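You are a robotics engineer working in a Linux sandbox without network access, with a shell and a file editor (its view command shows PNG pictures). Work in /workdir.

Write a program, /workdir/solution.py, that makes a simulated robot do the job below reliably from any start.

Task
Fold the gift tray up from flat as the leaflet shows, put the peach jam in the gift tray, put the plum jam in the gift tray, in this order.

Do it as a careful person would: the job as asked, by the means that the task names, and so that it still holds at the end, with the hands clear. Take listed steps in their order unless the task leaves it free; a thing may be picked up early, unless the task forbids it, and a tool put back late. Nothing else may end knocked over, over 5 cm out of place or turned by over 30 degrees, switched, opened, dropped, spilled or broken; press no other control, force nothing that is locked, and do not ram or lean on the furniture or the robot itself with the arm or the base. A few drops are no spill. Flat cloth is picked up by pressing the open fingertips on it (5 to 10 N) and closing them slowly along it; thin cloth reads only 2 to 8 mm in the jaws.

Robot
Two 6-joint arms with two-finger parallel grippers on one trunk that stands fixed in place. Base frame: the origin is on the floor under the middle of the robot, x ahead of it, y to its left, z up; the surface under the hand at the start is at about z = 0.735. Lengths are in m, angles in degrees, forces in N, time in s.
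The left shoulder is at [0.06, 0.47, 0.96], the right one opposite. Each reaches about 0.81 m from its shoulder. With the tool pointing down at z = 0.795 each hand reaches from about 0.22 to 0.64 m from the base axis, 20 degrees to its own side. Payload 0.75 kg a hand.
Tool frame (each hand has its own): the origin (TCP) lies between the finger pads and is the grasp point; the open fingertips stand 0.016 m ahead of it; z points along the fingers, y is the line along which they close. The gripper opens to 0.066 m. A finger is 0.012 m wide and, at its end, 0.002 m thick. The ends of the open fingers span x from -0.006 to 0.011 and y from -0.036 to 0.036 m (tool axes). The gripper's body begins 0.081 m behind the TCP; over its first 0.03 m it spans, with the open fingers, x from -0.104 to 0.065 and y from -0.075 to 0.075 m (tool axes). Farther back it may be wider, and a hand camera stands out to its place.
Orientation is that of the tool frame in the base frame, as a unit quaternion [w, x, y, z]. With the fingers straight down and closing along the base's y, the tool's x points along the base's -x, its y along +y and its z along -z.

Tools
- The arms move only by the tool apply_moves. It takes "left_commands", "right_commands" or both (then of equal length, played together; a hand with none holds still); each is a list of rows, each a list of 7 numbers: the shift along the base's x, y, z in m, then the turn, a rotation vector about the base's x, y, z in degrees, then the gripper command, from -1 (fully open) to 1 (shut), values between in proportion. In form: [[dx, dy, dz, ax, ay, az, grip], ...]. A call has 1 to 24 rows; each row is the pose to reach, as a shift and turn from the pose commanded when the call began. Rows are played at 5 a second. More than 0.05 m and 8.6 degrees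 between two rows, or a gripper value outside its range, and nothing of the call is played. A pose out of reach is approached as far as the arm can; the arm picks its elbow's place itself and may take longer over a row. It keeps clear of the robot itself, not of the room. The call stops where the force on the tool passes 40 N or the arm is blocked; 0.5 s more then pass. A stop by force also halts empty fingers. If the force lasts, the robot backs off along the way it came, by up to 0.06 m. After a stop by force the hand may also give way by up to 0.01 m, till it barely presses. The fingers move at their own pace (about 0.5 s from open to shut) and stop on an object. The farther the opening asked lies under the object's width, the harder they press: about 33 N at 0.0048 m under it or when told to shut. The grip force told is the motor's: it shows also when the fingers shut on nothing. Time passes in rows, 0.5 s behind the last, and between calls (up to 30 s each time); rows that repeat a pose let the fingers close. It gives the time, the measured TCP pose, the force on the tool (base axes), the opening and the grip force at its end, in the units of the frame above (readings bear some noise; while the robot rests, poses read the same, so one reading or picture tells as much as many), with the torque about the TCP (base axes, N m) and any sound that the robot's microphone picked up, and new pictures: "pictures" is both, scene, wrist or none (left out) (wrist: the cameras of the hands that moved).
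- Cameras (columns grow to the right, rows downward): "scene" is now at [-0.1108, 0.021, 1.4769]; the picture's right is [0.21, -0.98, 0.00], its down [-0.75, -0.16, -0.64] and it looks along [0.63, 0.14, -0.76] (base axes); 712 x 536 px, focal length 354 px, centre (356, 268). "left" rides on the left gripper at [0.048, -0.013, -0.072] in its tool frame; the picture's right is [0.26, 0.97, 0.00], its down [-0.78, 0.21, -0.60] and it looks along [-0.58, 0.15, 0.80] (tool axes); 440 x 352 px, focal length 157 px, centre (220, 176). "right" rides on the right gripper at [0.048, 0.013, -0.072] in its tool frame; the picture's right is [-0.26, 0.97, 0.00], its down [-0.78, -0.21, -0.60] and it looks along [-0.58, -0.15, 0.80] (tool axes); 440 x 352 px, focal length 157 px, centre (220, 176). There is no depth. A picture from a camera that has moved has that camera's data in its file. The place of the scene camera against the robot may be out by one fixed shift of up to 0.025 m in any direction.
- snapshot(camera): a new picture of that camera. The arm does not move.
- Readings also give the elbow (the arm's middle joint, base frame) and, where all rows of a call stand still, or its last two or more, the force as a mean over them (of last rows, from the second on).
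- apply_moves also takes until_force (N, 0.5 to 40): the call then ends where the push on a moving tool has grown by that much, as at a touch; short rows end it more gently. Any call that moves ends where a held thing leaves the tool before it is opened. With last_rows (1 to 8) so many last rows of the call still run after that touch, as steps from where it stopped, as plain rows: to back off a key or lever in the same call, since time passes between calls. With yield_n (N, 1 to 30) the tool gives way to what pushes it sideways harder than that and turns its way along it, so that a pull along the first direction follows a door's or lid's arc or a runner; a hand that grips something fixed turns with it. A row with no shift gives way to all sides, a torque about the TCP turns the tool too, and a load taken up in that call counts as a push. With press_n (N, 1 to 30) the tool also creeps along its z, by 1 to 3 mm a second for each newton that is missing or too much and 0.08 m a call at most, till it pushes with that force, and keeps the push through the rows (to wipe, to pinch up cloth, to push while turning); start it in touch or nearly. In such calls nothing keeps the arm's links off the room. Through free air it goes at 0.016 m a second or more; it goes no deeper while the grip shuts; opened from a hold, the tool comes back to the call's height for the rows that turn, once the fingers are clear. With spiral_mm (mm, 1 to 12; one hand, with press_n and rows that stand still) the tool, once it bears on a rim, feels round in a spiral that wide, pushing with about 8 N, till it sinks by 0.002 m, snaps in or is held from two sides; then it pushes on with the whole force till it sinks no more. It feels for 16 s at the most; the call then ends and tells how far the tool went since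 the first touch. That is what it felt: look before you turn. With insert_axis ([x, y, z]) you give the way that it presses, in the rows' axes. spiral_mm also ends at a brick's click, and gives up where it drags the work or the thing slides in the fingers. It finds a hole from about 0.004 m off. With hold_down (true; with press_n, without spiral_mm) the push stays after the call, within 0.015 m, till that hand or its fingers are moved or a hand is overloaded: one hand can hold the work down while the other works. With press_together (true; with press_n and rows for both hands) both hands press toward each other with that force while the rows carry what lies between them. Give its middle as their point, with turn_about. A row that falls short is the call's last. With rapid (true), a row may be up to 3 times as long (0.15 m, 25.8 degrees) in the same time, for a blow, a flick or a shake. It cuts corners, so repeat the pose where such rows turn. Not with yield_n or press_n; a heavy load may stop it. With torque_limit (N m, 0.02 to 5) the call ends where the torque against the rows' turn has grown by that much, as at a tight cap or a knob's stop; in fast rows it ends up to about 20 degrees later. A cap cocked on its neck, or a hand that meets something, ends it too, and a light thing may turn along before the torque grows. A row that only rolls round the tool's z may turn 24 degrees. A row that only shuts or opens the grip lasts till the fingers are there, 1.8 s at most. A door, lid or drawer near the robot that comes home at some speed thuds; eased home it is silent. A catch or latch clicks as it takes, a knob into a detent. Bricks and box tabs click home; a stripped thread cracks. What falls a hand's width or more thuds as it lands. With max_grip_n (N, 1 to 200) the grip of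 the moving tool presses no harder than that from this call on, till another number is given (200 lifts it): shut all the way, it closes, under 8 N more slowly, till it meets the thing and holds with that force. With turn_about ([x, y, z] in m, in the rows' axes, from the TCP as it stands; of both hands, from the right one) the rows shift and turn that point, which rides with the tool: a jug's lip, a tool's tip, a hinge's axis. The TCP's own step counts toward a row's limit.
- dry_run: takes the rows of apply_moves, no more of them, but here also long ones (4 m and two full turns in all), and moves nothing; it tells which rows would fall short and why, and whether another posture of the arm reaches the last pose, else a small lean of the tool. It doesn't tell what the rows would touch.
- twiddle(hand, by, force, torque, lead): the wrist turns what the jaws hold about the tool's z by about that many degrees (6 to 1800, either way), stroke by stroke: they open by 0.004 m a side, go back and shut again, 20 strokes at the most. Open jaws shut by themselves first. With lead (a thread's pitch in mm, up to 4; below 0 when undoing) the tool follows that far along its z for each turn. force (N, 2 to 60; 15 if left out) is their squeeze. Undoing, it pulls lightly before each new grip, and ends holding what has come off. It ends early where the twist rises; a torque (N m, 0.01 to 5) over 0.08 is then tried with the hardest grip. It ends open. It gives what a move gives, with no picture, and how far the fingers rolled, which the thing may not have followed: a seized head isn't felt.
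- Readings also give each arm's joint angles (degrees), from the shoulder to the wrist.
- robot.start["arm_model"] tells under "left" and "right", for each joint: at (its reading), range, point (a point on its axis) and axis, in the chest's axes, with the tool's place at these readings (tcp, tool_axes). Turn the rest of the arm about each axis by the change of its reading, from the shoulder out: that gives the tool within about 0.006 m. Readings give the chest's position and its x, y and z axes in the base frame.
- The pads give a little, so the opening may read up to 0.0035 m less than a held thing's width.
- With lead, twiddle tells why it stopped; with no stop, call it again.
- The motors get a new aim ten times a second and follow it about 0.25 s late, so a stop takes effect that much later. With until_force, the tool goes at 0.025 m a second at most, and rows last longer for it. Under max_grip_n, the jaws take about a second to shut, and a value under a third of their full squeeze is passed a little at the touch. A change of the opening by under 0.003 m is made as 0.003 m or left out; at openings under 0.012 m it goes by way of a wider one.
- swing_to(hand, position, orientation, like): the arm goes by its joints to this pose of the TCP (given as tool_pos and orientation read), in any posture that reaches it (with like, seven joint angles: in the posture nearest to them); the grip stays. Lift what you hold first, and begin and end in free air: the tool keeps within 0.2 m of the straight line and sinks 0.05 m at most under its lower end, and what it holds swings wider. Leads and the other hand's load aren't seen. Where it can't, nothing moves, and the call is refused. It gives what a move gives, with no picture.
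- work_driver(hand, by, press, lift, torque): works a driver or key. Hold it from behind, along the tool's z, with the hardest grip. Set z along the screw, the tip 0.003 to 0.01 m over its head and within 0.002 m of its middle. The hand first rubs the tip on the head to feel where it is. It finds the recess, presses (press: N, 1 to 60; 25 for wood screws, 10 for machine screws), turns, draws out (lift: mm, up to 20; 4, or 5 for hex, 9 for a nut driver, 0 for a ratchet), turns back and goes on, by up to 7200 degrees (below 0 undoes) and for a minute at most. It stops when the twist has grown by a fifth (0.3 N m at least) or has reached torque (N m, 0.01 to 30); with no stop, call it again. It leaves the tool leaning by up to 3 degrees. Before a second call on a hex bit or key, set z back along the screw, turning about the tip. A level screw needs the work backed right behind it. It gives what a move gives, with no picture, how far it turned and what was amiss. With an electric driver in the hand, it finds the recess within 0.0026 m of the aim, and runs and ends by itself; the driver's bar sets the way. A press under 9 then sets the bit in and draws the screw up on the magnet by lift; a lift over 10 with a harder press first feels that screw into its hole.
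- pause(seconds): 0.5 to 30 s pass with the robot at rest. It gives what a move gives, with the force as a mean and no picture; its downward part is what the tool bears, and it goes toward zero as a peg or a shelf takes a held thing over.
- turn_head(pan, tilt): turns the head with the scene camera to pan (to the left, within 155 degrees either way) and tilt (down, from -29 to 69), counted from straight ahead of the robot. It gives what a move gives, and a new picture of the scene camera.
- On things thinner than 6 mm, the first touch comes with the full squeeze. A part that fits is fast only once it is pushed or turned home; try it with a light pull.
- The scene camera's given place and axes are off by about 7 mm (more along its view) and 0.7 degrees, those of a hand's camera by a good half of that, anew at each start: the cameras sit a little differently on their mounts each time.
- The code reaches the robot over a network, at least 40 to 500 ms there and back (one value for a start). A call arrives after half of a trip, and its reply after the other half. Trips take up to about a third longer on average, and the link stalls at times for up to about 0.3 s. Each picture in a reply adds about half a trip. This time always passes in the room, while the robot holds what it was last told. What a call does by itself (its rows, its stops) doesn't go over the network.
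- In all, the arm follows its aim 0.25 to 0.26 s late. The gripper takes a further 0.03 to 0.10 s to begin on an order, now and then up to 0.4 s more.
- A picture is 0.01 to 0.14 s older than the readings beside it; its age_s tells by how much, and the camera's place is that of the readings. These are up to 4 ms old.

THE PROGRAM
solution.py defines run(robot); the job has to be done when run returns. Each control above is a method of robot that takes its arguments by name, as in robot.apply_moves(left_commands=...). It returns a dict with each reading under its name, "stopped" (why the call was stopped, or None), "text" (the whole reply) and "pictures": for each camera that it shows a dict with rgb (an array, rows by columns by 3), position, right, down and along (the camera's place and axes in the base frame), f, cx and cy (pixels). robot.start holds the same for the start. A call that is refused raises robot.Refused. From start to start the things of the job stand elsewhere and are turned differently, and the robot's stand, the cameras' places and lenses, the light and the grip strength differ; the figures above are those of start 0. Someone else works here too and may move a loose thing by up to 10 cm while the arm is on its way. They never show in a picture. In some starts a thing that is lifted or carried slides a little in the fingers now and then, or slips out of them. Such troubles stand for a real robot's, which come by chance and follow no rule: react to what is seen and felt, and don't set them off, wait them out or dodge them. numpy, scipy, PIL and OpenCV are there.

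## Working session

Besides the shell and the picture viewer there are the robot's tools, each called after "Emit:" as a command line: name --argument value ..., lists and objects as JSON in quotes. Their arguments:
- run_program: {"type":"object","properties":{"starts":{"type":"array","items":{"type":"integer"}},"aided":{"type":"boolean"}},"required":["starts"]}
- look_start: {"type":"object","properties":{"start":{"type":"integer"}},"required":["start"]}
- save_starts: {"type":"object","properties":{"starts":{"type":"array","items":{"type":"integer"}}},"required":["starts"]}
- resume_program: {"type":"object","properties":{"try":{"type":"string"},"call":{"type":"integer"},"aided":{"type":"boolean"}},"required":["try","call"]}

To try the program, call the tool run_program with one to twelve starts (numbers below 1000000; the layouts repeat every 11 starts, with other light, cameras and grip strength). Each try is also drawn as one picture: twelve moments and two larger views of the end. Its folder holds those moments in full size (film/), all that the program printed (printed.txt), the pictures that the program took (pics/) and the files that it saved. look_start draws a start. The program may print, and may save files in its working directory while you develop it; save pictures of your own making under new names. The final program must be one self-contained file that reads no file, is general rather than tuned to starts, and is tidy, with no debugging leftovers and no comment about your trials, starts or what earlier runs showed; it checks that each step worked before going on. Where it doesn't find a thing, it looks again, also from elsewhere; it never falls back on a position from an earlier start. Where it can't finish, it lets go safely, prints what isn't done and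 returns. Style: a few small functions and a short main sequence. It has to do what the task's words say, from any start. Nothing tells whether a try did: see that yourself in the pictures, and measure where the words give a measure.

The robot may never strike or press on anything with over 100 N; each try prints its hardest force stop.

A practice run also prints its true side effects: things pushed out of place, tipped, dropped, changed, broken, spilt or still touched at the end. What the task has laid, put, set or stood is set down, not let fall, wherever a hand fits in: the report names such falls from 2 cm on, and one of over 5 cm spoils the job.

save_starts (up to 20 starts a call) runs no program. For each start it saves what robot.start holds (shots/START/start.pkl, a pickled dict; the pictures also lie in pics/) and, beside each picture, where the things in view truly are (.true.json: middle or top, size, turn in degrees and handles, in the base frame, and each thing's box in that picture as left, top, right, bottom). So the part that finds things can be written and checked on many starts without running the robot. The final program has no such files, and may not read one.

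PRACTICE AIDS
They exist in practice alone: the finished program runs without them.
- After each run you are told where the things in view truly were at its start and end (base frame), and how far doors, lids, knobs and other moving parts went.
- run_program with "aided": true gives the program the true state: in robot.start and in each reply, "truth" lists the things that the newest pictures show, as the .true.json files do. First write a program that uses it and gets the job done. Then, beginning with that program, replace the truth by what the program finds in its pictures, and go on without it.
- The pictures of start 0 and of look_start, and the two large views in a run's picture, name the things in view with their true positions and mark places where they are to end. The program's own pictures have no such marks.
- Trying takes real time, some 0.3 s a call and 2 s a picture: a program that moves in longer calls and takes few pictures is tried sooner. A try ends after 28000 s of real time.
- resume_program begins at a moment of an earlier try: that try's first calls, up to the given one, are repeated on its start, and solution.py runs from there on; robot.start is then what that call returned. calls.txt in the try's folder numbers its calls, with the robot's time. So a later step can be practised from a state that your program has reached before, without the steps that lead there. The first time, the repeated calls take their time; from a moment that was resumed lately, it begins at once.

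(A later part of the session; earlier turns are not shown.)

Emit:
run_program --starts '[977317,882795,53275,60514,368944,859435,176369,583964,116234,864279,650033]'

```text
start 977317: the program ran to its end; ended at 673 s after 332 calls; force stops 2, the hardest at 40 N; side effects: none; picture: runs/121_start977317/film.png
truly, at the start (base frame, m): gift tray middle [0.42, -0.012, 0.736], turned -66.0 degrees; peach jam middle [0.559, 0.241, 0.782], turned 71.0 degrees; gift tray inside top [0.423, -0.01, 0.738], turned -66.0 degrees; plum jam middle [0.461, 0.292, 0.782], turned 51.0 degrees; gift tray front wall middle [0.344, -0.047, 0.736], turned to -0.0 degrees (shut 90.0, open 0.0); gift tray right front ear middle [0.393, -0.15, 0.736], turned to -0.0 degrees (shut 90.0, open 0.0); gift tray right outer wall middle [0.469, -0.121, 0.736], turned to 0.0 degrees (shut 90.0, open 0.0); gift tray right wall top middle [0.482, -0.148, 0.736], turned to -0.0 degrees (shut 90.0, open 0.0); gift tray left front ear middle [0.298, 0.058, 0.736], turned to -0.0 degrees (shut 90.0, open 0.0); small jam board middle [0.51, 0.267, 0.741], turned 63.0 degrees; gift tray right inner wall middle [0.494, -0.175, 0.736], turned to -0.0 degrees (shut 90.0, open 0.0); gift tray left inner wall middle [0.345, 0.151, 0.736], turned to -0.0 degrees (shut 90.0, open 0.0); gift tray back wall middle [0.495, 0.022, 0.736], turned to -0.0 degrees (shut 90.0, open 0.0); gift tray left outer wall middle [0.37, 0.097, 0.736], turned to 0.0 degrees (shut 90.0, open 0.0); gift tray right back ear middle [0.542, -0.083, 0.736], turned to -0.0 degrees (shut 90.0, open 0.0); gift tray left wall top middle [0.358, 0.124, 0.736], turned to -0.0 degrees (shut 90.0, open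 0.0)
truly, at the end (base frame, m): gift tray middle [0.346, -0.043, 0.736], turned -90.0 degrees; peach jam middle [0.345, -0.078, 0.773], turned 33.0 degrees; gift tray inside top [0.35, -0.043, 0.738], turned -90.0 degrees; plum jam middle [0.345, -0.003, 0.773], turned 16.0 degrees; small jam board middle [0.51, 0.267, 0.741], turned 63.0 degrees; gift tray right wall top middle [0.347, -0.133, 0.79], turned to 86.4 degrees (shut 90.0, open 0.0); gift tray right outer wall middle [0.347, -0.137, 0.763], turned to 89.5 degrees (shut 90.0, open 0.0); gift tray right inner wall middle [0.347, -0.13, 0.764], turned to 92.8 degrees (shut 90.0, open 0.0); gift tray right front ear middle [0.315, -0.134, 0.762], turned to 89.5 degrees (shut 90.0, open 0.0); gift tray left wall top middle [0.346, 0.047, 0.79], turned to 87.6 degrees (shut 90.0, open 0.0); gift tray left outer wall middle [0.346, 0.05, 0.763], turned to 89.5 degrees (shut 90.0, open 0.0); gift tray back wall middle [0.403, -0.043, 0.763], turned to 89.4 degrees (shut 90.0, open 0.0); gift tray left inner wall middle [0.346, 0.043, 0.764], turned to 91.6 degrees (shut 90.0, open 0.0); gift tray front wall middle [0.29, -0.044, 0.763], turned to 90.2 degrees (shut 90.0, open 0.0)
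truly, parts that move: gift tray front wall turns from 90 (shut) to 0 (open) degrees: -0 at the start, -0 to 155.6 on the way, 90.2 at the end; gift tray right front ear turns from 90 (shut) to 0 (open) degrees: -0 at the start, -61.3 to 137.1 on the way, 89.5 at the end; gift tray right outer wall turns from 90 (shut) to 0 (open) degrees: 0 at the start, 0 to 90.5 on the way, 89.5 at the end; gift tray right wall top turns from 90 (shut) to 0 (open) degrees: -0 at the start, -0.2 to 98.9 on the way, 86.4 at the end; gift tray left front ear turns from 90 (shut) to 0 (open) degrees: -0 at the start, -61.3 to 138.1 on the way, 89.5 at the end; gift tray right inner wall turns from 90 (shut) to 0 (open) degrees: -0 at the start, -0 to 102.4 on the way, 92.8 at the end; gift tray left inner wall turns from 90 (shut) to 0 (open) degrees: -0 at the start, -0 to 109.2 on the way, 91.6 at the end; gift tray back wall turns from 90 (shut) to 0 (open) degrees: -0 at the start, -0 to 150.9 on the way, 89.4 at the end
Beginning anew: stopped in row 7 (left hand): the force on the tool passed its limit at 40 N (the readings are from after the stop); the commanded pose is now the measured one
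Beginning anew: stopped in row 5 (left hand): the force on the tool passed its limit at 40 N (the readings are from after the stop); the commanded pose is now the measured one
All done.

start 882795: the program ran to its end; ended at 594 s after 310 calls; force stops 0; side effects: none; picture: runs/121_start882795/film.png
truly, at the start (base frame, m): gift tray middle [0.464, -0.081, 0.736], turned -64.0 degrees; peach jam middle [0.624, 0.245, 0.782], turned 102.0 degrees; gift tray inside top [0.468, -0.08, 0.738], turned -64.0 degrees; plum jam middle [0.515, 0.237, 0.782], turned 82.0 degrees; gift tray front wall middle [0.389, -0.118, 0.736], turned to -0.0 degrees (shut 90.0, open 0.0); gift tray left front ear middle [0.341, -0.014, 0.736], turned to -0.0 degrees (shut 90.0, open 0.0); gift tray right front ear middle [0.44, -0.22, 0.736], turned to -0.0 degrees (shut 90.0, open 0.0); gift tray left outer wall middle [0.412, 0.027, 0.736], turned to 0.0 degrees (shut 90.0, open 0.0); gift tray left wall top middle [0.399, 0.053, 0.736], turned to -0.0 degrees (shut 90.0, open 0.0); gift tray right outer wall middle [0.516, -0.189, 0.736], turned to 0.0 degrees (shut 90.0, open 0.0); gift tray left inner wall middle [0.386, 0.08, 0.736], turned to -0.0 degrees (shut 90.0, open 0.0); gift tray right wall top middle [0.529, -0.216, 0.736], turned to -0.0 degrees (shut 90.0, open 0.0); gift tray back wall middle [0.539, -0.045, 0.736], turned to -0.0 degrees (shut 90.0, open 0.0); gift tray right inner wall middle [0.542, -0.243, 0.736], turned to -0.0 degrees (shut 90.0, open 0.0); gift tray left back ear middle [0.488, 0.057, 0.736], turned to 0.0 degrees (shut 90.0, open 0.0); gift tray right back ear middle [0.588, -0.149, 0.736], turned to -0.0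 degrees (shut 90.0, open 0.0)
truly, at the end (base frame, m): gift tray middle [0.382, -0.055, 0.736], turned -143.0 degrees; peach jam middle [0.354, -0.079, 0.773], turned 74.0 degrees; gift tray inside top [0.384, -0.058, 0.738], turned -143.0 degrees; plum jam middle [0.409, -0.03, 0.773], turned 54.0 degrees; small jam board middle [0.569, 0.241, 0.741], turned 94.0 degrees; gift tray right wall top middle [0.31, -0.109, 0.79], turned to 76.8 degrees (shut 90.0, open 0.0); gift tray right outer wall middle [0.307, -0.111, 0.763], turned to 89.6 degrees (shut 90.0, open 0.0); gift tray right inner wall middle [0.313, -0.107, 0.765], turned to 102.2 degrees (shut 90.0, open 0.0); gift tray back wall middle [0.416, -0.101, 0.763], turned to 89.5 degrees (shut 90.0, open 0.0)
truly, parts that move: gift tray front wall turns from 90 (shut) to 0 (open) degrees: -0 at the start, -0 to 158.1 on the way, 89.4 at the end; gift tray left front ear turns from 90 (shut) to 0 (open) degrees: -0 at the start, -69.4 to 139 on the way, 89.5 at the end; gift tray right front ear turns from 90 (shut) to 0 (open) degrees: -0 at the start, -69.4 to 136.7 on the way, 89.5 at the end; gift tray left outer wall turns from 90 (shut) to 0 (open) degrees: 0 at the start, 0 to 90.5 on the way, 89.4 at the end; gift tray left wall top turns from 90 (shut) to 0 (open) degrees: -0 at the start, -0 to 99.2 on the way, 89 at the end; gift tray right outer wall turns from 90 (shut) to 0 (open) degrees: 0 at the start, 0 to 90.5 on the way, 89.6 at the end; gift tray left inner wall turns from 90 (shut) to 0 (open) degrees: -0 at the start, -0 to 100.5 on the way, 90.2 at the end; gift tray right wall top turns from 90 (shut) to 0 (open) degrees: -0 at the start, -0 to 99.4 on the way, 76.8 at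 the end
Beginning anew: stopped in row 22 (right hand): the arm was blocked; the commanded pose is now the measured one
All done.

start 53275: the program ran to its end; ended at 559 s after 289 calls; force stops 1, the hardest at 40 N; side effects: none; picture: runs/121_start53275/film.png
truly, at the start (base frame, m): gift tray middle [0.418, -0.121, 0.736], turned 35.0 degrees; peach jam middle [0.396, 0.23, 0.782], turned -37.0 degrees; gift tray inside top [0.416, -0.118, 0.738], turned 35.0 degrees; plum jam middle [0.475, 0.308, 0.782], turned -57.0 degrees; small jam board middle [0.436, 0.269, 0.741], turned -45.0 degrees; gift tray back wall middle [0.37, -0.053, 0.736], turned to -0.0 degrees (shut 90.0, open 0.0); gift tray left back ear middle [0.278, -0.12, 0.736], turned to 0.0 degrees (shut 90.0, open 0.0); gift tray left outer wall middle [0.32, -0.19, 0.736], turned to 0.0 degrees (shut 90.0, open 0.0); gift tray left wall top middle [0.296, -0.207, 0.736], turned to -0.0 degrees (shut 90.0, open 0.0); gift tray right back ear middle [0.465, 0.012, 0.736], turned to -0.0 degrees (shut 90.0, open 0.0); gift tray left inner wall middle [0.272, -0.224, 0.736], turned to -0.0 degrees (shut 90.0, open 0.0); gift tray left front ear middle [0.372, -0.254, 0.736], turned to -0.0 degrees (shut 90.0, open 0.0); gift tray front wall middle [0.466, -0.189, 0.736], turned to -0.0 degrees (shut 90.0, open 0.0); gift tray right outer wall middle [0.516, -0.051, 0.736], turned to 0.0 degrees (shut 90.0, open 0.0); gift tray right wall top middle [0.541, -0.034, 0.736], turned to -0.0 degrees (shut 90.0, open 0.0); gift tray right front ear middle [0.559, -0.121, 0.736], turned to -0.0 degrees (shut 90.0, open 0.0)
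truly, at the end (base frame, m): gift tray middle [0.35, -0.05, 0.736], turned -90.0 degrees; peach jam middle [0.355, -0.09, 0.773], turned -65.0 degrees; gift tray inside top [0.354, -0.05, 0.738], turned -90.0 degrees; plum jam middle [0.352, -0.013, 0.773], turned -95.0 degrees; small jam board middle [0.436, 0.269, 0.741], turned -45.0 degrees; gift tray right wall top middle [0.35, -0.14, 0.789], turned to 89.2 degrees (shut 90.0, open 0.0); gift tray right outer wall middle [0.35, -0.143, 0.763], turned to 89.5 degrees (shut 90.0, open 0.0); gift tray right inner wall middle [0.35, -0.136, 0.763], turned to 90.0 degrees (shut 90.0, open 0.0); gift tray right front ear middle [0.319, -0.14, 0.761], turned to 89.5 degrees (shut 90.0, open 0.0); gift tray left wall top middle [0.35, 0.041, 0.789], turned to 89.9 degrees (shut 90.0, open 0.0); gift tray back wall middle [0.407, -0.05, 0.763], turned to 89.4 degrees (shut 90.0, open 0.0); gift tray left outer wall middle [0.35, 0.044, 0.763], turned to 89.5 degrees (shut 90.0, open 0.0); gift tray front wall middle [0.294, -0.05, 0.763], turned to 90.3 degrees (shut 90.0, open 0.0); gift tray left inner wall middle [0.35, 0.037, 0.763], turned to 89.3 degrees (shut 90.0, open 0.0)
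truly, parts that move: gift tray back wall turns from 90 (shut) to 0 (open) degrees: -0 at the start, -0 to 159.1 on the way, 89.4 at the end; gift tray left back ear turns from 90 (shut) to 0 (open) degrees: 0 at the start, -72.8 to 148.6 on the way, 89.5 at the end; gift tray left outer wall turns from 90 (shut) to 0 (open) degrees: 0 at the start, 0 to 90.5 on the way, 89.5 at the end; gift tray left wall top turns from 90 (shut) to 0 (open) degrees: -0 at the start, -0 to 99.5 on the way, 89.9 at the end; gift tray right back ear turns from 90 (shut) to 0 (open) degrees: -0 at the start, -72.8 to 148.8 on the way, 89.5 at the end; gift tray left inner wall turns from 90 (shut) to 0 (open) degrees: -0 at the start, -0 to 102.2 on the way, 89.3 at the end; gift tray left front ear turns from 90 (shut) to 0 (open) degrees: -0 at the start, -53.4 to 139.5 on the way, 89.5 at the end; gift tray front wall turns from 90 (shut) to 0 (open) degrees: -0 at the start, -0 to 153.3 on the way, 90.3 at the end
Beginning anew: stopped in row 4 (left hand): the force on the tool passed its limit at 40 N (the readings are from after the stop); the commanded pose is now the measured one
All done.

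start 60514: the program ran to its end; ended at 666 s after 296 calls; force stops 0; side effects: none; picture: runs/121_start60514/film.png
truly, at the start (base frame, m): gift tray middle [0.482, -0.06, 0.736], turned -79.0 degrees; peach jam middle [0.546, 0.294, 0.782], turned 128.0 degrees; gift tray inside top [0.486, -0.059, 0.738], turned -79.0 degrees; plum jam middle [0.451, 0.239, 0.782], turned 108.0 degrees; small jam board middle [0.499, 0.266, 0.741], turned 120.0 degrees; gift tray left inner wall middle [0.448, 0.116, 0.736], turned to -0.0 degrees (shut 90.0, open 0.0); gift tray left wall top middle [0.453, 0.087, 0.736], turned to -0.0 degrees (shut 90.0, open 0.0); gift tray front wall middle [0.401, -0.076, 0.736], turned to -0.0 degrees (shut 90.0, open 0.0); gift tray left front ear middle [0.38, 0.037, 0.736], turned to -0.0 degrees (shut 90.0, open 0.0); gift tray left outer wall middle [0.459, 0.058, 0.736], turned to 0.0 degrees (shut 90.0, open 0.0); gift tray left back ear middle [0.54, 0.068, 0.736], turned to 0.0 degrees (shut 90.0, open 0.0); gift tray right front ear middle [0.424, -0.188, 0.736], turned to -0.0 degrees (shut 90.0, open 0.0); gift tray right outer wall middle [0.505, -0.178, 0.736], turned to 0.0 degrees (shut 90.0, open 0.0); gift tray right wall top middle [0.511, -0.207, 0.736], turned to -0.0 degrees (shut 90.0, open 0.0); gift tray back wall middle [0.564, -0.044, 0.736], turned to -0.0 degrees (shut 90.0, open 0.0); gift tray right inner wall middle [0.517, -0.236, 0.736], turned to -0.0 degrees (shut 90.0, open 0.0)
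truly, at the end (base frame, m): gift tray middle [0.347, -0.046, 0.736], turned -90.0 degrees; peach jam middle [0.35, -0.086, 0.773], turned 85.0 degrees; gift tray inside top [0.351, -0.046, 0.738], turned -90.0 degrees; plum jam middle [0.344, -0.004, 0.773], turned 83.0 degrees; small jam board middle [0.499, 0.266, 0.741], turned 120.0 degrees; gift tray right wall top middle [0.347, -0.136, 0.79], turned to 86.7 degrees (shut 90.0, open 0.0); gift tray right outer wall middle [0.347, -0.139, 0.763], turned to 89.5 degrees (shut 90.0, open 0.0); gift tray right inner wall middle [0.347, -0.132, 0.764], turned to 92.5 degrees (shut 90.0, open 0.0); gift tray right front ear middle [0.316, -0.136, 0.761], turned to 89.5 degrees (shut 90.0, open 0.0); gift tray left wall top middle [0.346, 0.045, 0.79], turned to 87.6 degrees (shut 90.0, open 0.0); gift tray left outer wall middle [0.346, 0.048, 0.763], turned to 89.5 degrees (shut 90.0, open 0.0); gift tray left inner wall middle [0.346, 0.041, 0.764], turned to 91.7 degrees (shut 90.0, open 0.0); gift tray back wall middle [0.403, -0.045, 0.763], turned to 89.4 degrees (shut 90.0, open 0.0)
truly, parts that move: gift tray left inner wall turns from 90 (shut) to 0 (open) degrees: -0 at the start, -0 to 109.7 on the way, 91.7 at the end; gift tray left wall top turns from 90 (shut) to 0 (open) degrees: -0 at the start, -0.1 to 99.2 on the way, 87.6 at the end; gift tray front wall turns from 90 (shut) to 0 (open) degrees: -0 at the start, -0 to 158.8 on the way, 90.3 at the end; gift tray left front ear turns from 90 (shut) to 0 (open) degrees: -0 at the start, -71.8 to 137.7 on the way, 89.5 at the end; gift tray left outer wall turns from 90 (shut) to 0 (open) degrees: 0 at the start, 0 to 90.5 on the way, 89.5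 at the end; gift tray left back ear turns from 90 (shut) to 0 (open) degrees: 0 at the start, -72.1 to 144.3 on the way, 89.5 at the end; gift tray right front ear turns from 90 (shut) to 0 (open) degrees: -0 at the start, -71.8 to 137.2 on the way, 89.5 at the end; gift tray right outer wall turns from 90 (shut) to 0 (open) degrees: 0 at the start, 0 to 90.5 on the way, 89.5 at the end
All done.

start 368944: the program ran to its end; ended at 567 s after 306 calls; force stops 0; side effects: none; picture: runs/121_start368944/film.png
truly, at the start (base frame, m): gift tray middle [0.496, -0.041, 0.736], turned -59.0 degrees; peach jam middle [0.385, 0.29, 0.782], turned -121.0 degrees; gift tray inside top [0.5, -0.039, 0.738], turned -59.0 degrees; plum jam middle [0.47, 0.22, 0.782], turned -141.0 degrees; small jam board middle [0.428, 0.255, 0.741], turned -129.0 degrees; gift tray left inner wall middle [0.404, 0.113, 0.736], turned to -0.0 degrees (shut 90.0, open 0.0); gift tray left wall top middle [0.419, 0.087, 0.736], turned to -0.0 degrees (shut 90.0, open 0.0); gift tray left back ear middle [0.508, 0.099, 0.736], turned to 0.0 degrees (shut 90.0, open 0.0); gift tray left outer wall middle [0.435, 0.062, 0.736], turned to 0.0 degrees (shut 90.0, open 0.0); gift tray left front ear middle [0.367, 0.015, 0.736], turned to -0.0 degrees (shut 90.0, open 0.0); gift tray front wall middle [0.425, -0.084, 0.736], turned to -0.0 degrees (shut 90.0, open 0.0); gift tray right front ear middle [0.485, -0.181, 0.736], turned to -0.0 degrees (shut 90.0, open 0.0); gift tray back wall middle [0.568, 0.002, 0.736], turned to -0.0 degrees (shut 90.0, open 0.0); gift tray right outer wall middle [0.558, -0.144, 0.736], turned to 0.0 degrees (shut 90.0, open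 0.0)
truly, at the end (base frame, m): gift tray middle [0.345, -0.043, 0.736], turned -90.0 degrees; peach jam middle [0.346, -0.085, 0.773], turned -154.0 degrees; gift tray inside top [0.349, -0.043, 0.738], turned -90.0 degrees; plum jam middle [0.346, -0.009, 0.773], turned -169.0 degrees; small jam board middle [0.428, 0.255, 0.741], turned -129.0 degrees; gift tray right wall top middle [0.345, -0.133, 0.79], turned to 87.8 degrees (shut 90.0, open 0.0); gift tray right outer wall middle [0.345, -0.136, 0.763], turned to 89.5 degrees (shut 90.0, open 0.0); gift tray right inner wall middle [0.345, -0.129, 0.764], turned to 91.4 degrees (shut 90.0, open 0.0); gift tray right front ear middle [0.314, -0.133, 0.762], turned to 89.5 degrees (shut 90.0, open 0.0); gift tray left wall top middle [0.345, 0.047, 0.789], turned to 89.0 degrees (shut 90.0, open 0.0); gift tray left outer wall middle [0.345, 0.051, 0.763], turned to 89.5 degrees (shut 90.0, open 0.0); gift tray left inner wall middle [0.345, 0.043, 0.764], turned to 90.2 degrees (shut 90.0, open 0.0); gift tray back wall middle [0.402, -0.043, 0.763], turned to 89.4 degrees (shut 90.0, open 0.0); gift tray front wall middle [0.288, -0.043, 0.763], turned to 90.1 degrees (shut 90.0, open 0.0)
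truly, parts that move: gift tray left inner wall turns from 90 (shut) to 0 (open) degrees: -0 at the start, -0 to 99.8 on the way, 90.2 at the end; gift tray left wall top turns from 90 (shut) to 0 (open) degrees: -0 at the start, -0 to 99.2 on the way, 89 at the end; gift tray left back ear turns from 90 (shut) to 0 (open) degrees: 0 at the start, -72 to 145.3 on the way, 89.5 at the end; gift tray left outer wall turns from 90 (shut) to 0 (open) degrees: 0 at the start, 0 to 90.5 on the way, 89.5 at the end; gift tray left front ear turns from 90 (shut) to 0 (open) degrees: -0 at the start, -68.7 to 141.6 on the way, 89.5 at the end; gift tray front wall turns from 90 (shut) to 0 (open) degrees: -0 at the start, -0 to 157.9 on the way, 90.1 at the end; gift tray right front ear turns from 90 (shut) to 0 (open) degrees: -0 at the start, -68.7 to 138.2 on the way, 89.5 at the end; gift tray back wall turns from 90 (shut) to 0 (open) degrees: -0 at the start, -0 to 158.9 on the way, 89.4 at the end
All done.

start 859435: the program ran to its end; ended at 591 s after 285 calls; force stops 0; side effects: none; picture: runs/121_start859435/film.png
truly, at the start (base frame, m): gift tray middle [0.441, -0.145, 0.736], turned 56.0 degrees; peach jam middle [0.42, 0.238, 0.782], turned -74.0 degrees; gift tray inside top [0.438, -0.143, 0.738], turned 56.0 degrees; plum jam middle [0.529, 0.253, 0.782], turned -94.0 degrees; gift tray back wall middle [0.373, -0.098, 0.736], turned to -0.0 degrees (shut 90.0, open 0.0); gift tray left back ear middle [0.309, -0.194, 0.736], turned to 0.0 degrees (shut 90.0, open 0.0); gift tray left outer wall middle [0.374, -0.244, 0.736], turned to 0.0 degrees (shut 90.0, open 0.0); gift tray left wall top middle [0.357, -0.269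, 0.736], turned to -0.0 degrees (shut 90.0, open 0.0); gift tray front wall middle [0.51, -0.192, 0.736], turned to -0.0 degrees (shut 90.0, open 0.0); gift tray left front ear middle [0.445, -0.286, 0.736], turned to -0.0 degrees (shut 90.0, open 0.0); gift tray left inner wall middle [0.341, -0.293, 0.736], turned to -0.0 degrees (shut 90.0, open 0.0); gift tray right back ear middle [0.438, -0.004, 0.736], turned to -0.0 degrees (shut 90.0, open 0.0); gift tray right outer wall middle [0.509, -0.046, 0.736], turned to 0.0 degrees (shut 90.0, open 0.0); gift tray right wall top middle [0.526, -0.021, 0.736], turned to -0.0 degrees (shut 90.0, open 0.0); gift tray right front ear middle [0.573, -0.096, 0.736], turned to -0.0 degrees (shut 90.0, open 0.0); gift tray right inner wall middle [0.542, 0.003, 0.736], turned to -0.0 degrees (shut 90.0, open 0.0)
truly, at the end (base frame, m): gift tray middle [0.345, -0.047, 0.736], turned -90.0 degrees; peach jam middle [0.347, -0.083, 0.773], turned -103.0 degrees; gift tray inside top [0.349, -0.047, 0.738], turned -90.0 degrees; plum jam middle [0.347, -0.005, 0.773], turned -127.0 degrees; small jam board middle [0.475, 0.245, 0.741], turned -82.0 degrees; gift tray right wall top middle [0.344, -0.137, 0.79], turned to 88.1 degrees (shut 90.0, open 0.0); gift tray right outer wall middle [0.344, -0.14, 0.763], turned to 89.5 degrees (shut 90.0, open 0.0); gift tray right inner wall middle [0.344, -0.133, 0.764], turned to 91.2 degrees (shut 90.0, open 0.0); gift tray right front ear middle [0.313, -0.137, 0.761], turned to 89.5 degrees (shut 90.0, open 0.0); gift tray left wall top middle [0.345, 0.044, 0.79], turned to 85.5 degrees (shut 90.0, open 0.0); gift tray left outer wall middle [0.345, 0.047, 0.763], turned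 to 89.5 degrees (shut 90.0, open 0.0); gift tray back wall middle [0.401, -0.047, 0.763], turned to 89.4 degrees (shut 90.0, open 0.0); gift tray left inner wall middle [0.345, 0.04, 0.764], turned to 93.7 degrees (shut 90.0, open 0.0); gift tray front wall middle [0.288, -0.046, 0.763], turned to 90.2 degrees (shut 90.0, open 0.0)
truly, parts that move: gift tray back wall turns from 90 (shut) to 0 (open) degrees: -0 at the start, -0 to 159.6 on the way, 89.4 at the end; gift tray left back ear turns from 90 (shut) to 0 (open) degrees: 0 at the start, -74.4 to 147.6 on the way, 89.5 at the end; gift tray left outer wall turns from 90 (shut) to 0 (open) degrees: 0 at the start, 0 to 90.5 on the way, 89.5 at the end; gift tray left wall top turns from 90 (shut) to 0 (open) degrees: -0 at the start, -0.1 to 99.4 on the way, 85.5 at the end; gift tray front wall turns from 90 (shut) to 0 (open) degrees: -0 at the start, -0 to 155 on the way, 90.2 at the end; gift tray left front ear turns from 90 (shut) to 0 (open) degrees: -0 at the start, -59.2 to 140.2 on the way, 89.5 at the end; gift tray left inner wall turns from 90 (shut) to 0 (open) degrees: -0 at the start, -0 to 109.4 on the way, 93.7 at the end; gift tray right back ear turns from 90 (shut) to 0 (open) degrees: -0 at the start, -74.4 to 147.4 on the way, 89.5 at the end
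All done.

start 176369: the program ran to its end; ended at 642 s after 305 calls; force stops 0; side effects: none; picture: runs/121_start176369/film.png
truly, at the start (base frame, m): gift tray middle [0.468, -0.049, 0.736], turned 126.0 degrees; peach jam middle [0.601, 0.229, 0.782], turned 91.0 degrees; gift tray inside top [0.465, -0.052, 0.738], turned 126.0 degrees; plum jam middle [0.492, 0.242, 0.782], turned 71.0 degrees; gift tray right back ear middle [0.334, -0.006, 0.736], turned to -0.0 degrees (shut 90.0, open 0.0); gift tray back wall middle [0.401, -0.099, 0.736], turned to -0.0 degrees (shut 90.0, open 0.0); gift tray right outer wall middle [0.397, 0.047, 0.736], turned to 0.0 degrees (shut 90.0, open 0.0); gift tray right wall top middle [0.379, 0.071, 0.736], turned to -0.0 degrees (shut 90.0, open 0.0); gift tray right inner wall middle [0.362, 0.095, 0.736], turned to -0.0 degrees (shut 90.0, open 0.0); small jam board middle [0.546, 0.236, 0.741], turned 83.0 degrees; gift tray right front ear middle [0.466, 0.091, 0.736], turned to -0.0 degrees (shut 90.0, open 0.0); gift tray left back ear middle [0.47, -0.19, 0.736], turned to 0.0 degrees (shut 90.0, open 0.0); gift tray front wall middle [0.535, 0.0, 0.736], turned to -0.0 degrees (shut 90.0, open 0.0); gift tray left outer wall middle [0.539, -0.146, 0.736], turned to 0.0 degrees (shut 90.0, open 0.0); gift tray left wall top middle [0.557, -0.17, 0.736], turned to -0.0 degrees (shut 90.0, open 0.0); gift tray left front ear middle [0.602, -0.093, 0.736], turned to -0.0 degrees (shut 90.0, open 0.0)
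truly, at the end (base frame, m): gift tray middle [0.344, -0.052, 0.736], turned 89.0 degrees; peach jam middle [0.344, -0.085, 0.773], turned 51.0 degrees; gift tray inside top [0.34, -0.052, 0.738], turned 89.0 degrees; plum jam middle [0.345, -0.016, 0.773], turned 39.0 degrees; gift tray left wall top middle [0.343, -0.143, 0.79], turned to 88.1 degrees (shut 90.0, open 0.0); small jam board middle [0.546, 0.236, 0.741], turned 83.0 degrees; gift tray left outer wall middle [0.343, -0.146, 0.763], turned to 89.5 degrees (shut 90.0, open 0.0); gift tray left inner wall middle [0.343, -0.139, 0.764], turned to 91.1 degrees (shut 90.0, open 0.0); gift tray left back ear middle [0.311, -0.142, 0.762], turned to 89.5 degrees (shut 90.0, open 0.0); gift tray right wall top middle [0.345, 0.038, 0.79], turned to 88.1 degrees (shut 90.0, open 0.0); gift tray right outer wall middle [0.345, 0.041, 0.763], turned to 89.5 degrees (shut 90.0, open 0.0); gift tray front wall middle [0.401, -0.053, 0.763], turned to 89.4 degrees (shut 90.0, open 0.0); gift tray right inner wall middle [0.345, 0.034, 0.764], turned to 91.1 degrees (shut 90.0, open 0.0)
truly, parts that move: gift tray right back ear turns from 90 (shut) to 0 (open) degrees: -0 at the start, -56.2 to 139.3 on the way, 89.5 at the end; gift tray back wall turns from 90 (shut) to 0 (open) degrees: -0 at the start, -0 to 154.1 on the way, 90 at the end; gift tray right outer wall turns from 90 (shut) to 0 (open) degrees: 0 at the start, 0 to 90.5 on the way, 89.5 at the end; gift tray right wall top turns from 90 (shut) to 0 (open) degrees: -0 at the start, -0.1 to 98.7 on the way, 88.1 at the end; gift tray right inner wall turns from 90 (shut) to 0 (open) degrees: -0 at the start, -0 to 109 on the way, 91.1 at the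 end; gift tray right front ear turns from 90 (shut) to 0 (open) degrees: -0 at the start, -40.7 to 142.9 on the way, 89.5 at the end; gift tray left back ear turns from 90 (shut) to 0 (open) degrees: 0 at the start, -56.2 to 137 on the way, 89.5 at the end; gift tray front wall turns from 90 (shut) to 0 (open) degrees: -0 at the start, -0 to 149.9 on the way, 89.4 at the end
All done.

start 583964: the program ran to its end; ended at 603 s after 294 calls; force stops 1, the hardest at 40 N; side effects: none; picture: runs/121_start583964/film.png
truly, at the start (base frame, m): gift tray middle [0.42, -0.04, 0.736], turned 162.0 degrees; peach jam middle [0.447, 0.326, 0.782], turned -121.0 degrees; gift tray inside top [0.419, -0.044, 0.738], turned 162.0 degrees; plum jam middle [0.532, 0.256, 0.782], turned -141.0 degrees; gift tray back wall middle [0.394, -0.119, 0.736], turned to -0.0 degrees (shut 90.0, open 0.0); gift tray right back ear middle [0.286, -0.082, 0.736], turned to -0.0 degrees (shut 90.0, open 0.0); gift tray right outer wall middle [0.306, -0.003, 0.736], turned to 0.0 degrees (shut 90.0, open 0.0); gift tray right wall top middle [0.278, 0.007, 0.736], turned to -0.0 degrees (shut 90.0, open 0.0); small jam board middle [0.49, 0.291, 0.741], turned -129.0 degrees; gift tray right inner wall middle [0.25, 0.016, 0.736], turned to -0.0 degrees (shut 90.0, open 0.0); gift tray right front ear middle [0.337, 0.073, 0.736], turned to -0.0 degrees (shut 90.0, open 0.0); gift tray front wall middle [0.447, 0.039, 0.736], turned to -0.0 degrees (shut 90.0, open 0.0); gift tray left back ear middle [0.503, -0.154, 0.736], turned to 0.0 degrees (shut 90.0, open 0.0); gift tray left outer wall middle [0.534, -0.078, 0.736], turned to 0.0 degrees (shut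 90.0, open 0.0); gift tray left wall top middle [0.562, -0.088, 0.736], turned to -0.0 degrees (shut 90.0, open 0.0); gift tray left front ear middle [0.555, 0.001, 0.736], turned to -0.0 degrees (shut 90.0, open 0.0)
truly, at the end (base frame, m): gift tray middle [0.35, -0.048, 0.736], turned 89.0 degrees; peach jam middle [0.352, -0.089, 0.773], turned -163.0 degrees; gift tray inside top [0.346, -0.048, 0.738], turned 89.0 degrees; plum jam middle [0.349, -0.007, 0.773], turned -176.0 degrees; small jam board middle [0.49, 0.291, 0.741], turned -129.0 degrees; gift tray left wall top middle [0.35, -0.138, 0.79], turned to 81.3 degrees (shut 90.0, open 0.0); gift tray left outer wall middle [0.35, -0.142, 0.763], turned to 89.5 degrees (shut 90.0, open 0.0); gift tray left inner wall middle [0.35, -0.135, 0.764], turned to 97.8 degrees (shut 90.0, open 0.0); gift tray left back ear middle [0.318, -0.138, 0.762], turned to 89.5 degrees (shut 90.0, open 0.0); gift tray right wall top middle [0.351, 0.042, 0.79], turned to 87.5 degrees (shut 90.0, open 0.0); gift tray front wall middle [0.407, -0.049, 0.763], turned to 89.4 degrees (shut 90.0, open 0.0); gift tray back wall middle [0.294, -0.048, 0.763], turned to 90.0 degrees (shut 90.0, open 0.0); gift tray right outer wall middle [0.351, 0.045, 0.763], turned to 89.5 degrees (shut 90.0, open 0.0); gift tray right inner wall middle [0.351, 0.038, 0.764], turned to 91.7 degrees (shut 90.0, open 0.0)
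truly, parts that move: gift tray back wall turns from 90 (shut) to 0 (open) degrees: -0 at the start, -0 to 155.9 on the way, 90 at the end; gift tray right back ear turns from 90 (shut) to 0 (open) degrees: -0 at the start, -62.3 to 140.9 on the way, 89.5 at the end; gift tray right outer wall turns from 90 (shut) to 0 (open) degrees: 0 at the start, 0 to 90.5 on the way, 89.5 at the end; gift tray right wall top turns from 90 (shut) to 0 (open) degrees: -0 at the start, -0 to 99.3 on the way, 87.5 at the end; gift tray right inner wall turns from 90 (shut) to 0 (open) degrees: -0 at the start, -0 to 109.6 on the way, 91.7 at the end; gift tray right front ear turns from 90 (shut) to 0 (open) degrees: -0 at the start, -72.2 to 147.2 on the way, 89.5 at the end; gift tray front wall turns from 90 (shut) to 0 (open) degrees: -0 at the start, -0 to 158.9 on the way, 89.4 at the end; gift tray left back ear turns from 90 (shut) to 0 (open) degrees: 0 at the start, -62.3 to 135.9 on the way, 89.5 at the end
Beginning anew: stopped in row 14 (left hand): the force on the tool passed its limit at 40 N (the readings are from after the stop); the commanded pose is now the measured one
All done.

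start 116234: the program ran to its end; ended at 544 s after 296 calls; force stops 0; side effects: none; picture: runs/121_start116234/film.png
truly, at the start (base frame, m): gift tray middle [0.451, -0.083, 0.736], turned 97.0 degrees; peach jam middle [0.389, 0.352, 0.782], turned -138.0 degrees; gift tray inside top [0.447, -0.084, 0.738], turned 97.0 degrees; plum jam middle [0.451, 0.261, 0.782], turned -158.0 degrees; small jam board middle [0.42, 0.306, 0.741], turned -146.0 degrees; gift tray back wall middle [0.369, -0.094, 0.736], turned to -0.0 degrees (shut 90.0, open 0.0); gift tray left back ear middle [0.385, -0.207, 0.736], turned to 0.0 degrees (shut 90.0, open 0.0); gift tray right back ear middle [0.355, 0.02, 0.736], turned to -0.0 degrees (shut 90.0, open 0.0); gift tray left outer wall middle [0.467, -0.202, 0.736], turned to 0.0 degrees (shut 90.0, open 0.0); gift tray right inner wall middle [0.428, 0.095, 0.736], turned to -0.0 degrees (shut 90.0, open 0.0); gift tray left wall top middle [0.47, -0.232, 0.736], turned to -0.0 degrees (shut 90.0, open 0.0); gift tray right outer wall middle [0.436, 0.036, 0.736], turned to 0.0 degrees (shut 90.0, open 0.0); gift tray left inner wall middle [0.474, -0.261, 0.736], turned to -0.0 degrees (shut 90.0, open 0.0); gift tray right wall top middle [0.432, 0.066, 0.736], turned to -0.0 degrees (shut 90.0, open 0.0); gift tray front wall middle [0.534, -0.072, 0.736], turned to -0.0 degrees (shut 90.0, open 0.0); gift tray left front ear middle [0.547, -0.186, 0.736], turned to -0.0 degrees (shut 90.0, open 0.0)
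truly, at the end (base frame, m): gift tray middle [0.347, -0.046, 0.736], turned 91.0 degrees; peach jam middle [0.347, -0.088, 0.773], turned 179.0 degrees; gift tray inside top [0.343, -0.046, 0.738], turned 91.0 degrees; plum jam middle [0.344, -0.008, 0.773], turned 171.0 degrees; small jam board middle [0.42, 0.306, 0.741], turned -146.0 degrees; gift tray left wall top middle [0.349, -0.136, 0.79], turned to 88.5 degrees (shut 90.0, open 0.0); gift tray left outer wall middle [0.349, -0.14, 0.763], turned to 89.5 degrees (shut 90.0, open 0.0); gift tray left inner wall middle [0.349, -0.132, 0.764], turned to 90.8 degrees (shut 90.0, open 0.0); gift tray left back ear middle [0.317, -0.137, 0.762], turned to 89.5 degrees (shut 90.0, open 0.0); gift tray right wall top middle [0.345, 0.044, 0.79], turned to 87.1 degrees (shut 90.0, open 0.0); gift tray right outer wall middle [0.345, 0.048, 0.763], turned to 89.5 degrees (shut 90.0, open 0.0); gift tray right inner wall middle [0.346, 0.04, 0.764], turned to 92.1 degrees (shut 90.0, open 0.0); gift tray front wall middle [0.404, -0.045, 0.763], turned to 89.4 degrees (shut 90.0, open 0.0); gift tray back wall middle [0.291, -0.047, 0.763], turned to 90.0 degrees (shut 90.0, open 0.0)
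truly, parts that move: gift tray back wall turns from 90 (shut) to 0 (open) degrees: -0 at the start, -0 to 153.2 on the way, 90 at the end; gift tray left back ear turns from 90 (shut) to 0 (open) degrees: 0 at the start, -52.8 to 138.4 on the way, 89.5 at the end; gift tray right back ear turns from 90 (shut) to 0 (open) degrees: -0 at the start, -52.8 to 137.7 on the way, 89.5 at the end; gift tray left outer wall turns from 90 (shut) to 0 (open) degrees: 0 at the start, 0 to 90.5 on the way, 89.5 at the end; gift tray right inner wall turns from 90 (shut) to 0 (open) degrees: -0 at the start, -0 to 108.2 on the way, 92.1 at the end; gift tray left wall top turns from 90 (shut) to 0 (open) degrees: -0 at the start, -0 to 99.3 on the way, 88.5 at the end; gift tray right outer wall turns from 90 (shut) to 0 (open) degrees: 0 at the start, 0 to 90.5 on the way, 89.5 at the end; gift tray left inner wall turns from 90 (shut) to 0 (open) degrees: -0 at the start, -0 to 109.6 on the way, 90.8 at the end
All done.

start 864279: the program ran to its end; ended at 577 s after 286 calls; force stops 0; side effects: none; picture: runs/121_start864279/film.png
truly, at the start (base frame, m): gift tray middle [0.451, -0.143, 0.736], turned -86.0 degrees; peach jam middle [0.42, 0.232, 0.782], turned -79.0 degrees; gift tray inside top [0.455, -0.143, 0.738], turned -86.0 degrees; plum jam middle [0.529, 0.239, 0.782], turned -99.0 degrees; gift tray front wall middle [0.368, -0.148, 0.736], turned to -0.0 degrees (shut 90.0, open 0.0); gift tray left front ear middle [0.363, -0.034, 0.736], turned to -0.0 degrees (shut 90.0, open 0.0); gift tray left outer wall middle [0.444, -0.023, 0.736], turned to 0.0 degrees (shut 90.0, open 0.0); gift tray left wall top middle [0.442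, 0.006, 0.736], turned to -0.0 degrees (shut 90.0, open 0.0); gift tray right front ear middle [0.377, -0.263, 0.736], turned to -0.0 degrees (shut 90.0, open 0.0); gift tray left inner wall middle [0.44, 0.036, 0.736], turned to -0.0 degrees (shut 90.0, open 0.0); gift tray back wall middle [0.534, -0.138, 0.736], turned to -0.0 degrees (shut 90.0, open 0.0); gift tray right outer wall middle [0.459, -0.263, 0.736], turned to 0.0 degrees (shut 90.0, open 0.0); gift tray left back ear middle [0.526, -0.024, 0.736], turned to 0.0 degrees (shut 90.0, open 0.0); gift tray right wall top middle [0.46, -0.293, 0.736], turned to -0.0 degrees (shut 90.0, open 0.0); gift tray right back ear middle [0.54, -0.253, 0.736], turned to -0.0 degrees (shut 90.0, open 0.0); gift tray right inner wall middle [0.462, -0.322, 0.736], turned to -0.0 degrees (shut 90.0, open 0.0)
truly, at the end (base frame, m): gift tray middle [0.346, -0.046, 0.736], turned -89.0 degrees; peach jam middle [0.346, -0.081, 0.773], turned -102.0 degrees; gift tray inside top [0.35, -0.046, 0.738], turned -89.0 degrees; plum jam middle [0.346, -0.004, 0.773], turned -131.0 degrees; small jam board middle [0.474, 0.235, 0.741], turned -87.0 degrees; gift tray right wall top middle [0.348, -0.136, 0.79], turned to 88.2 degrees (shut 90.0, open 0.0); gift tray right outer wall middle [0.348, -0.139, 0.763], turned to 89.5 degrees (shut 90.0, open 0.0); gift tray right inner wall middle [0.348, -0.132, 0.764], turned to 91.0 degrees (shut 90.0, open 0.0); gift tray right front ear middle [0.316, -0.136, 0.762], turned to 89.5 degrees (shut 90.0, open 0.0); gift tray left wall top middle [0.345, 0.045, 0.79], turned to 88.7 degrees (shut 90.0, open 0.0); gift tray left outer wall middle [0.345, 0.048, 0.763], turned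 to 89.5 degrees (shut 90.0, open 0.0); gift tray left inner wall middle [0.345, 0.041, 0.764], turned to 90.5 degrees (shut 90.0, open 0.0); gift tray back wall middle [0.403, -0.045, 0.763], turned to 89.4 degrees (shut 90.0, open 0.0); gift tray front wall middle [0.29, -0.047, 0.763], turned to 90.2 degrees (shut 90.0, open 0.0)
truly, parts that move: gift tray front wall turns from 90 (shut) to 0 (open) degrees: -0 at the start, -0 to 158.6 on the way, 90.2 at the end; gift tray left front ear turns from 90 (shut) to 0 (open) degrees: -0 at the start, -71 to 136.7 on the way, 89.5 at the end; gift tray left outer wall turns from 90 (shut) to 0 (open) degrees: 0 at the start, -0.1 to 90.5 on the way, 89.5 at the end; gift tray left wall top turns from 90 (shut) to 0 (open) degrees: -0 at the start, -0 to 98.7 on the way, 88.7 at the end; gift tray right front ear turns from 90 (shut) to 0 (open) degrees: -0 at the start, -71 to 139.6 on the way, 89.5 at the end; gift tray left inner wall turns from 90 (shut) to 0 (open) degrees: -0 at the start, -0 to 109.3 on the way, 90.5 at the end; gift tray back wall turns from 90 (shut) to 0 (open) degrees: -0 at the start, -0 to 149.5 on the way, 89.4 at the end; gift tray right outer wall turns from 90 (shut) to 0 (open) degrees: 0 at the start, 0 to 90.5 on the way, 89.5 at the end
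All done.

start 650033: the program ran to its end; ended at 659 s after 316 calls; force stops 1, the hardest at 40 N; side effects: none; picture: runs/121_start650033/film.png
truly, at the start (base frame, m): gift tray middle [0.462, -0.069, 0.736], turned -54.0 degrees; peach jam middle [0.392, 0.224, 0.782], turned -37.0 degrees; gift tray inside top [0.465, -0.067, 0.738], turned -54.0 degrees; plum jam middle [0.469, 0.303, 0.782], turned -57.0 degrees; gift tray left front ear middle [0.328, -0.024, 0.736], turned to -0.0 degrees (shut 90.0, open 0.0); gift tray front wall middle [0.395, -0.118, 0.736], turned to -0.0 degrees (shut 90.0, open 0.0); gift tray left outer wall middle [0.391, 0.028, 0.736], turned to 0.0 degrees (shut 90.0, open 0.0); gift tray left wall top middle [0.374, 0.052, 0.736], turned to -0.0 degrees (shut 90.0, open 0.0); gift tray left inner wall middle [0.357, 0.076, 0.736], turned to -0.0 degrees (shut 90.0, open 0.0); gift tray right front ear middle [0.463, -0.21, 0.736], turned to -0.0 degrees (shut 90.0, open 0.0); gift tray left back ear middle [0.461, 0.072, 0.736], turned to 0.0 degrees (shut 90.0, open 0.0); gift tray back wall middle [0.529, -0.02, 0.736], turned to -0.0 degrees (shut 90.0, open 0.0); gift tray right outer wall middle [0.532, -0.166, 0.736], turned to 0.0 degrees (shut 90.0, open 0.0); gift tray right wall top middle [0.55, -0.19, 0.736], turned to -0.0 degrees (shut 90.0, open 0.0); gift tray right back ear middle [0.595, -0.114, 0.736], turned to -0.0 degrees (shut 90.0, open 0.0); small jam board middle [0.431, 0.263, 0.741], turned -45.0 degrees
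truly, at the end (base frame, m): gift tray middle [0.345, -0.044, 0.736], turned -90.0 degrees; peach jam middle [0.349, -0.085, 0.773], turned -63.0 degrees; gift tray inside top [0.349, -0.044, 0.738], turned -90.0 degrees; plum jam middle [0.343, -0.004, 0.773], turned -93.0 degrees; small jam board middle [0.431, 0.263, 0.741], turned -45.0 degrees; gift tray right wall top middle [0.345, -0.135, 0.789], turned to 89.4 degrees (shut 90.0, open 0.0); gift tray right outer wall middle [0.345, -0.138, 0.763], turned to 89.5 degrees (shut 90.0, open 0.0); gift tray right inner wall middle [0.345, -0.131, 0.763], turned to 89.9 degrees (shut 90.0, open 0.0); gift tray right front ear middle [0.314, -0.135, 0.762], turned to 89.5 degrees (shut 90.0, open 0.0); gift tray left wall top middle [0.345, 0.046, 0.79], turned to 87.3 degrees (shut 90.0, open 0.0); gift tray left outer wall middle [0.345, 0.049, 0.763], turned to 89.5 degrees (shut 90.0, open 0.0); gift tray left inner wall middle [0.345, 0.042, 0.764], turned to 91.9 degrees (shut 90.0, open 0.0); gift tray back wall middle [0.402, -0.044, 0.763], turned to 89.4 degrees (shut 90.0, open 0.0)
truly, parts that move: gift tray left front ear turns from 90 (shut) to 0 (open) degrees: -0 at the start, -64.8 to 140.5 on the way, 89.5 at the end; gift tray front wall turns from 90 (shut) to 0 (open) degrees: -0 at the start, -0 to 156.7 on the way, 90.2 at the end; gift tray left outer wall turns from 90 (shut) to 0 (open) degrees: 0 at the start, 0 to 90.5 on the way, 89.5 at the end; gift tray left wall top turns from 90 (shut) to 0 (open) degrees: -0 at the start, -0.1 to 98.8 on the way, 87.3 at the end; gift tray left inner wall turns from 90 (shut) to 0 (open) degrees: -0 at the start, -0 to 108.9 on the way, 91.9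 at the end; gift tray right front ear turns from 90 (shut) to 0 (open) degrees: -0 at the start, -64.8 to 133.9 on the way, 89.5 at the end; gift tray left back ear turns from 90 (shut) to 0 (open) degrees: 0 at the start, -71 to 145.6 on the way, 89.5 at the end; gift tray back wall turns from 90 (shut) to 0 (open) degrees: -0 at the start, -0 to 158.5 on the way, 89.4 at the end
Beginning anew: stopped in row 2 (left hand): the force on the tool passed its limit at 40 N (the readings are from after the stop); the commanded pose is now the measured one
All done.
```

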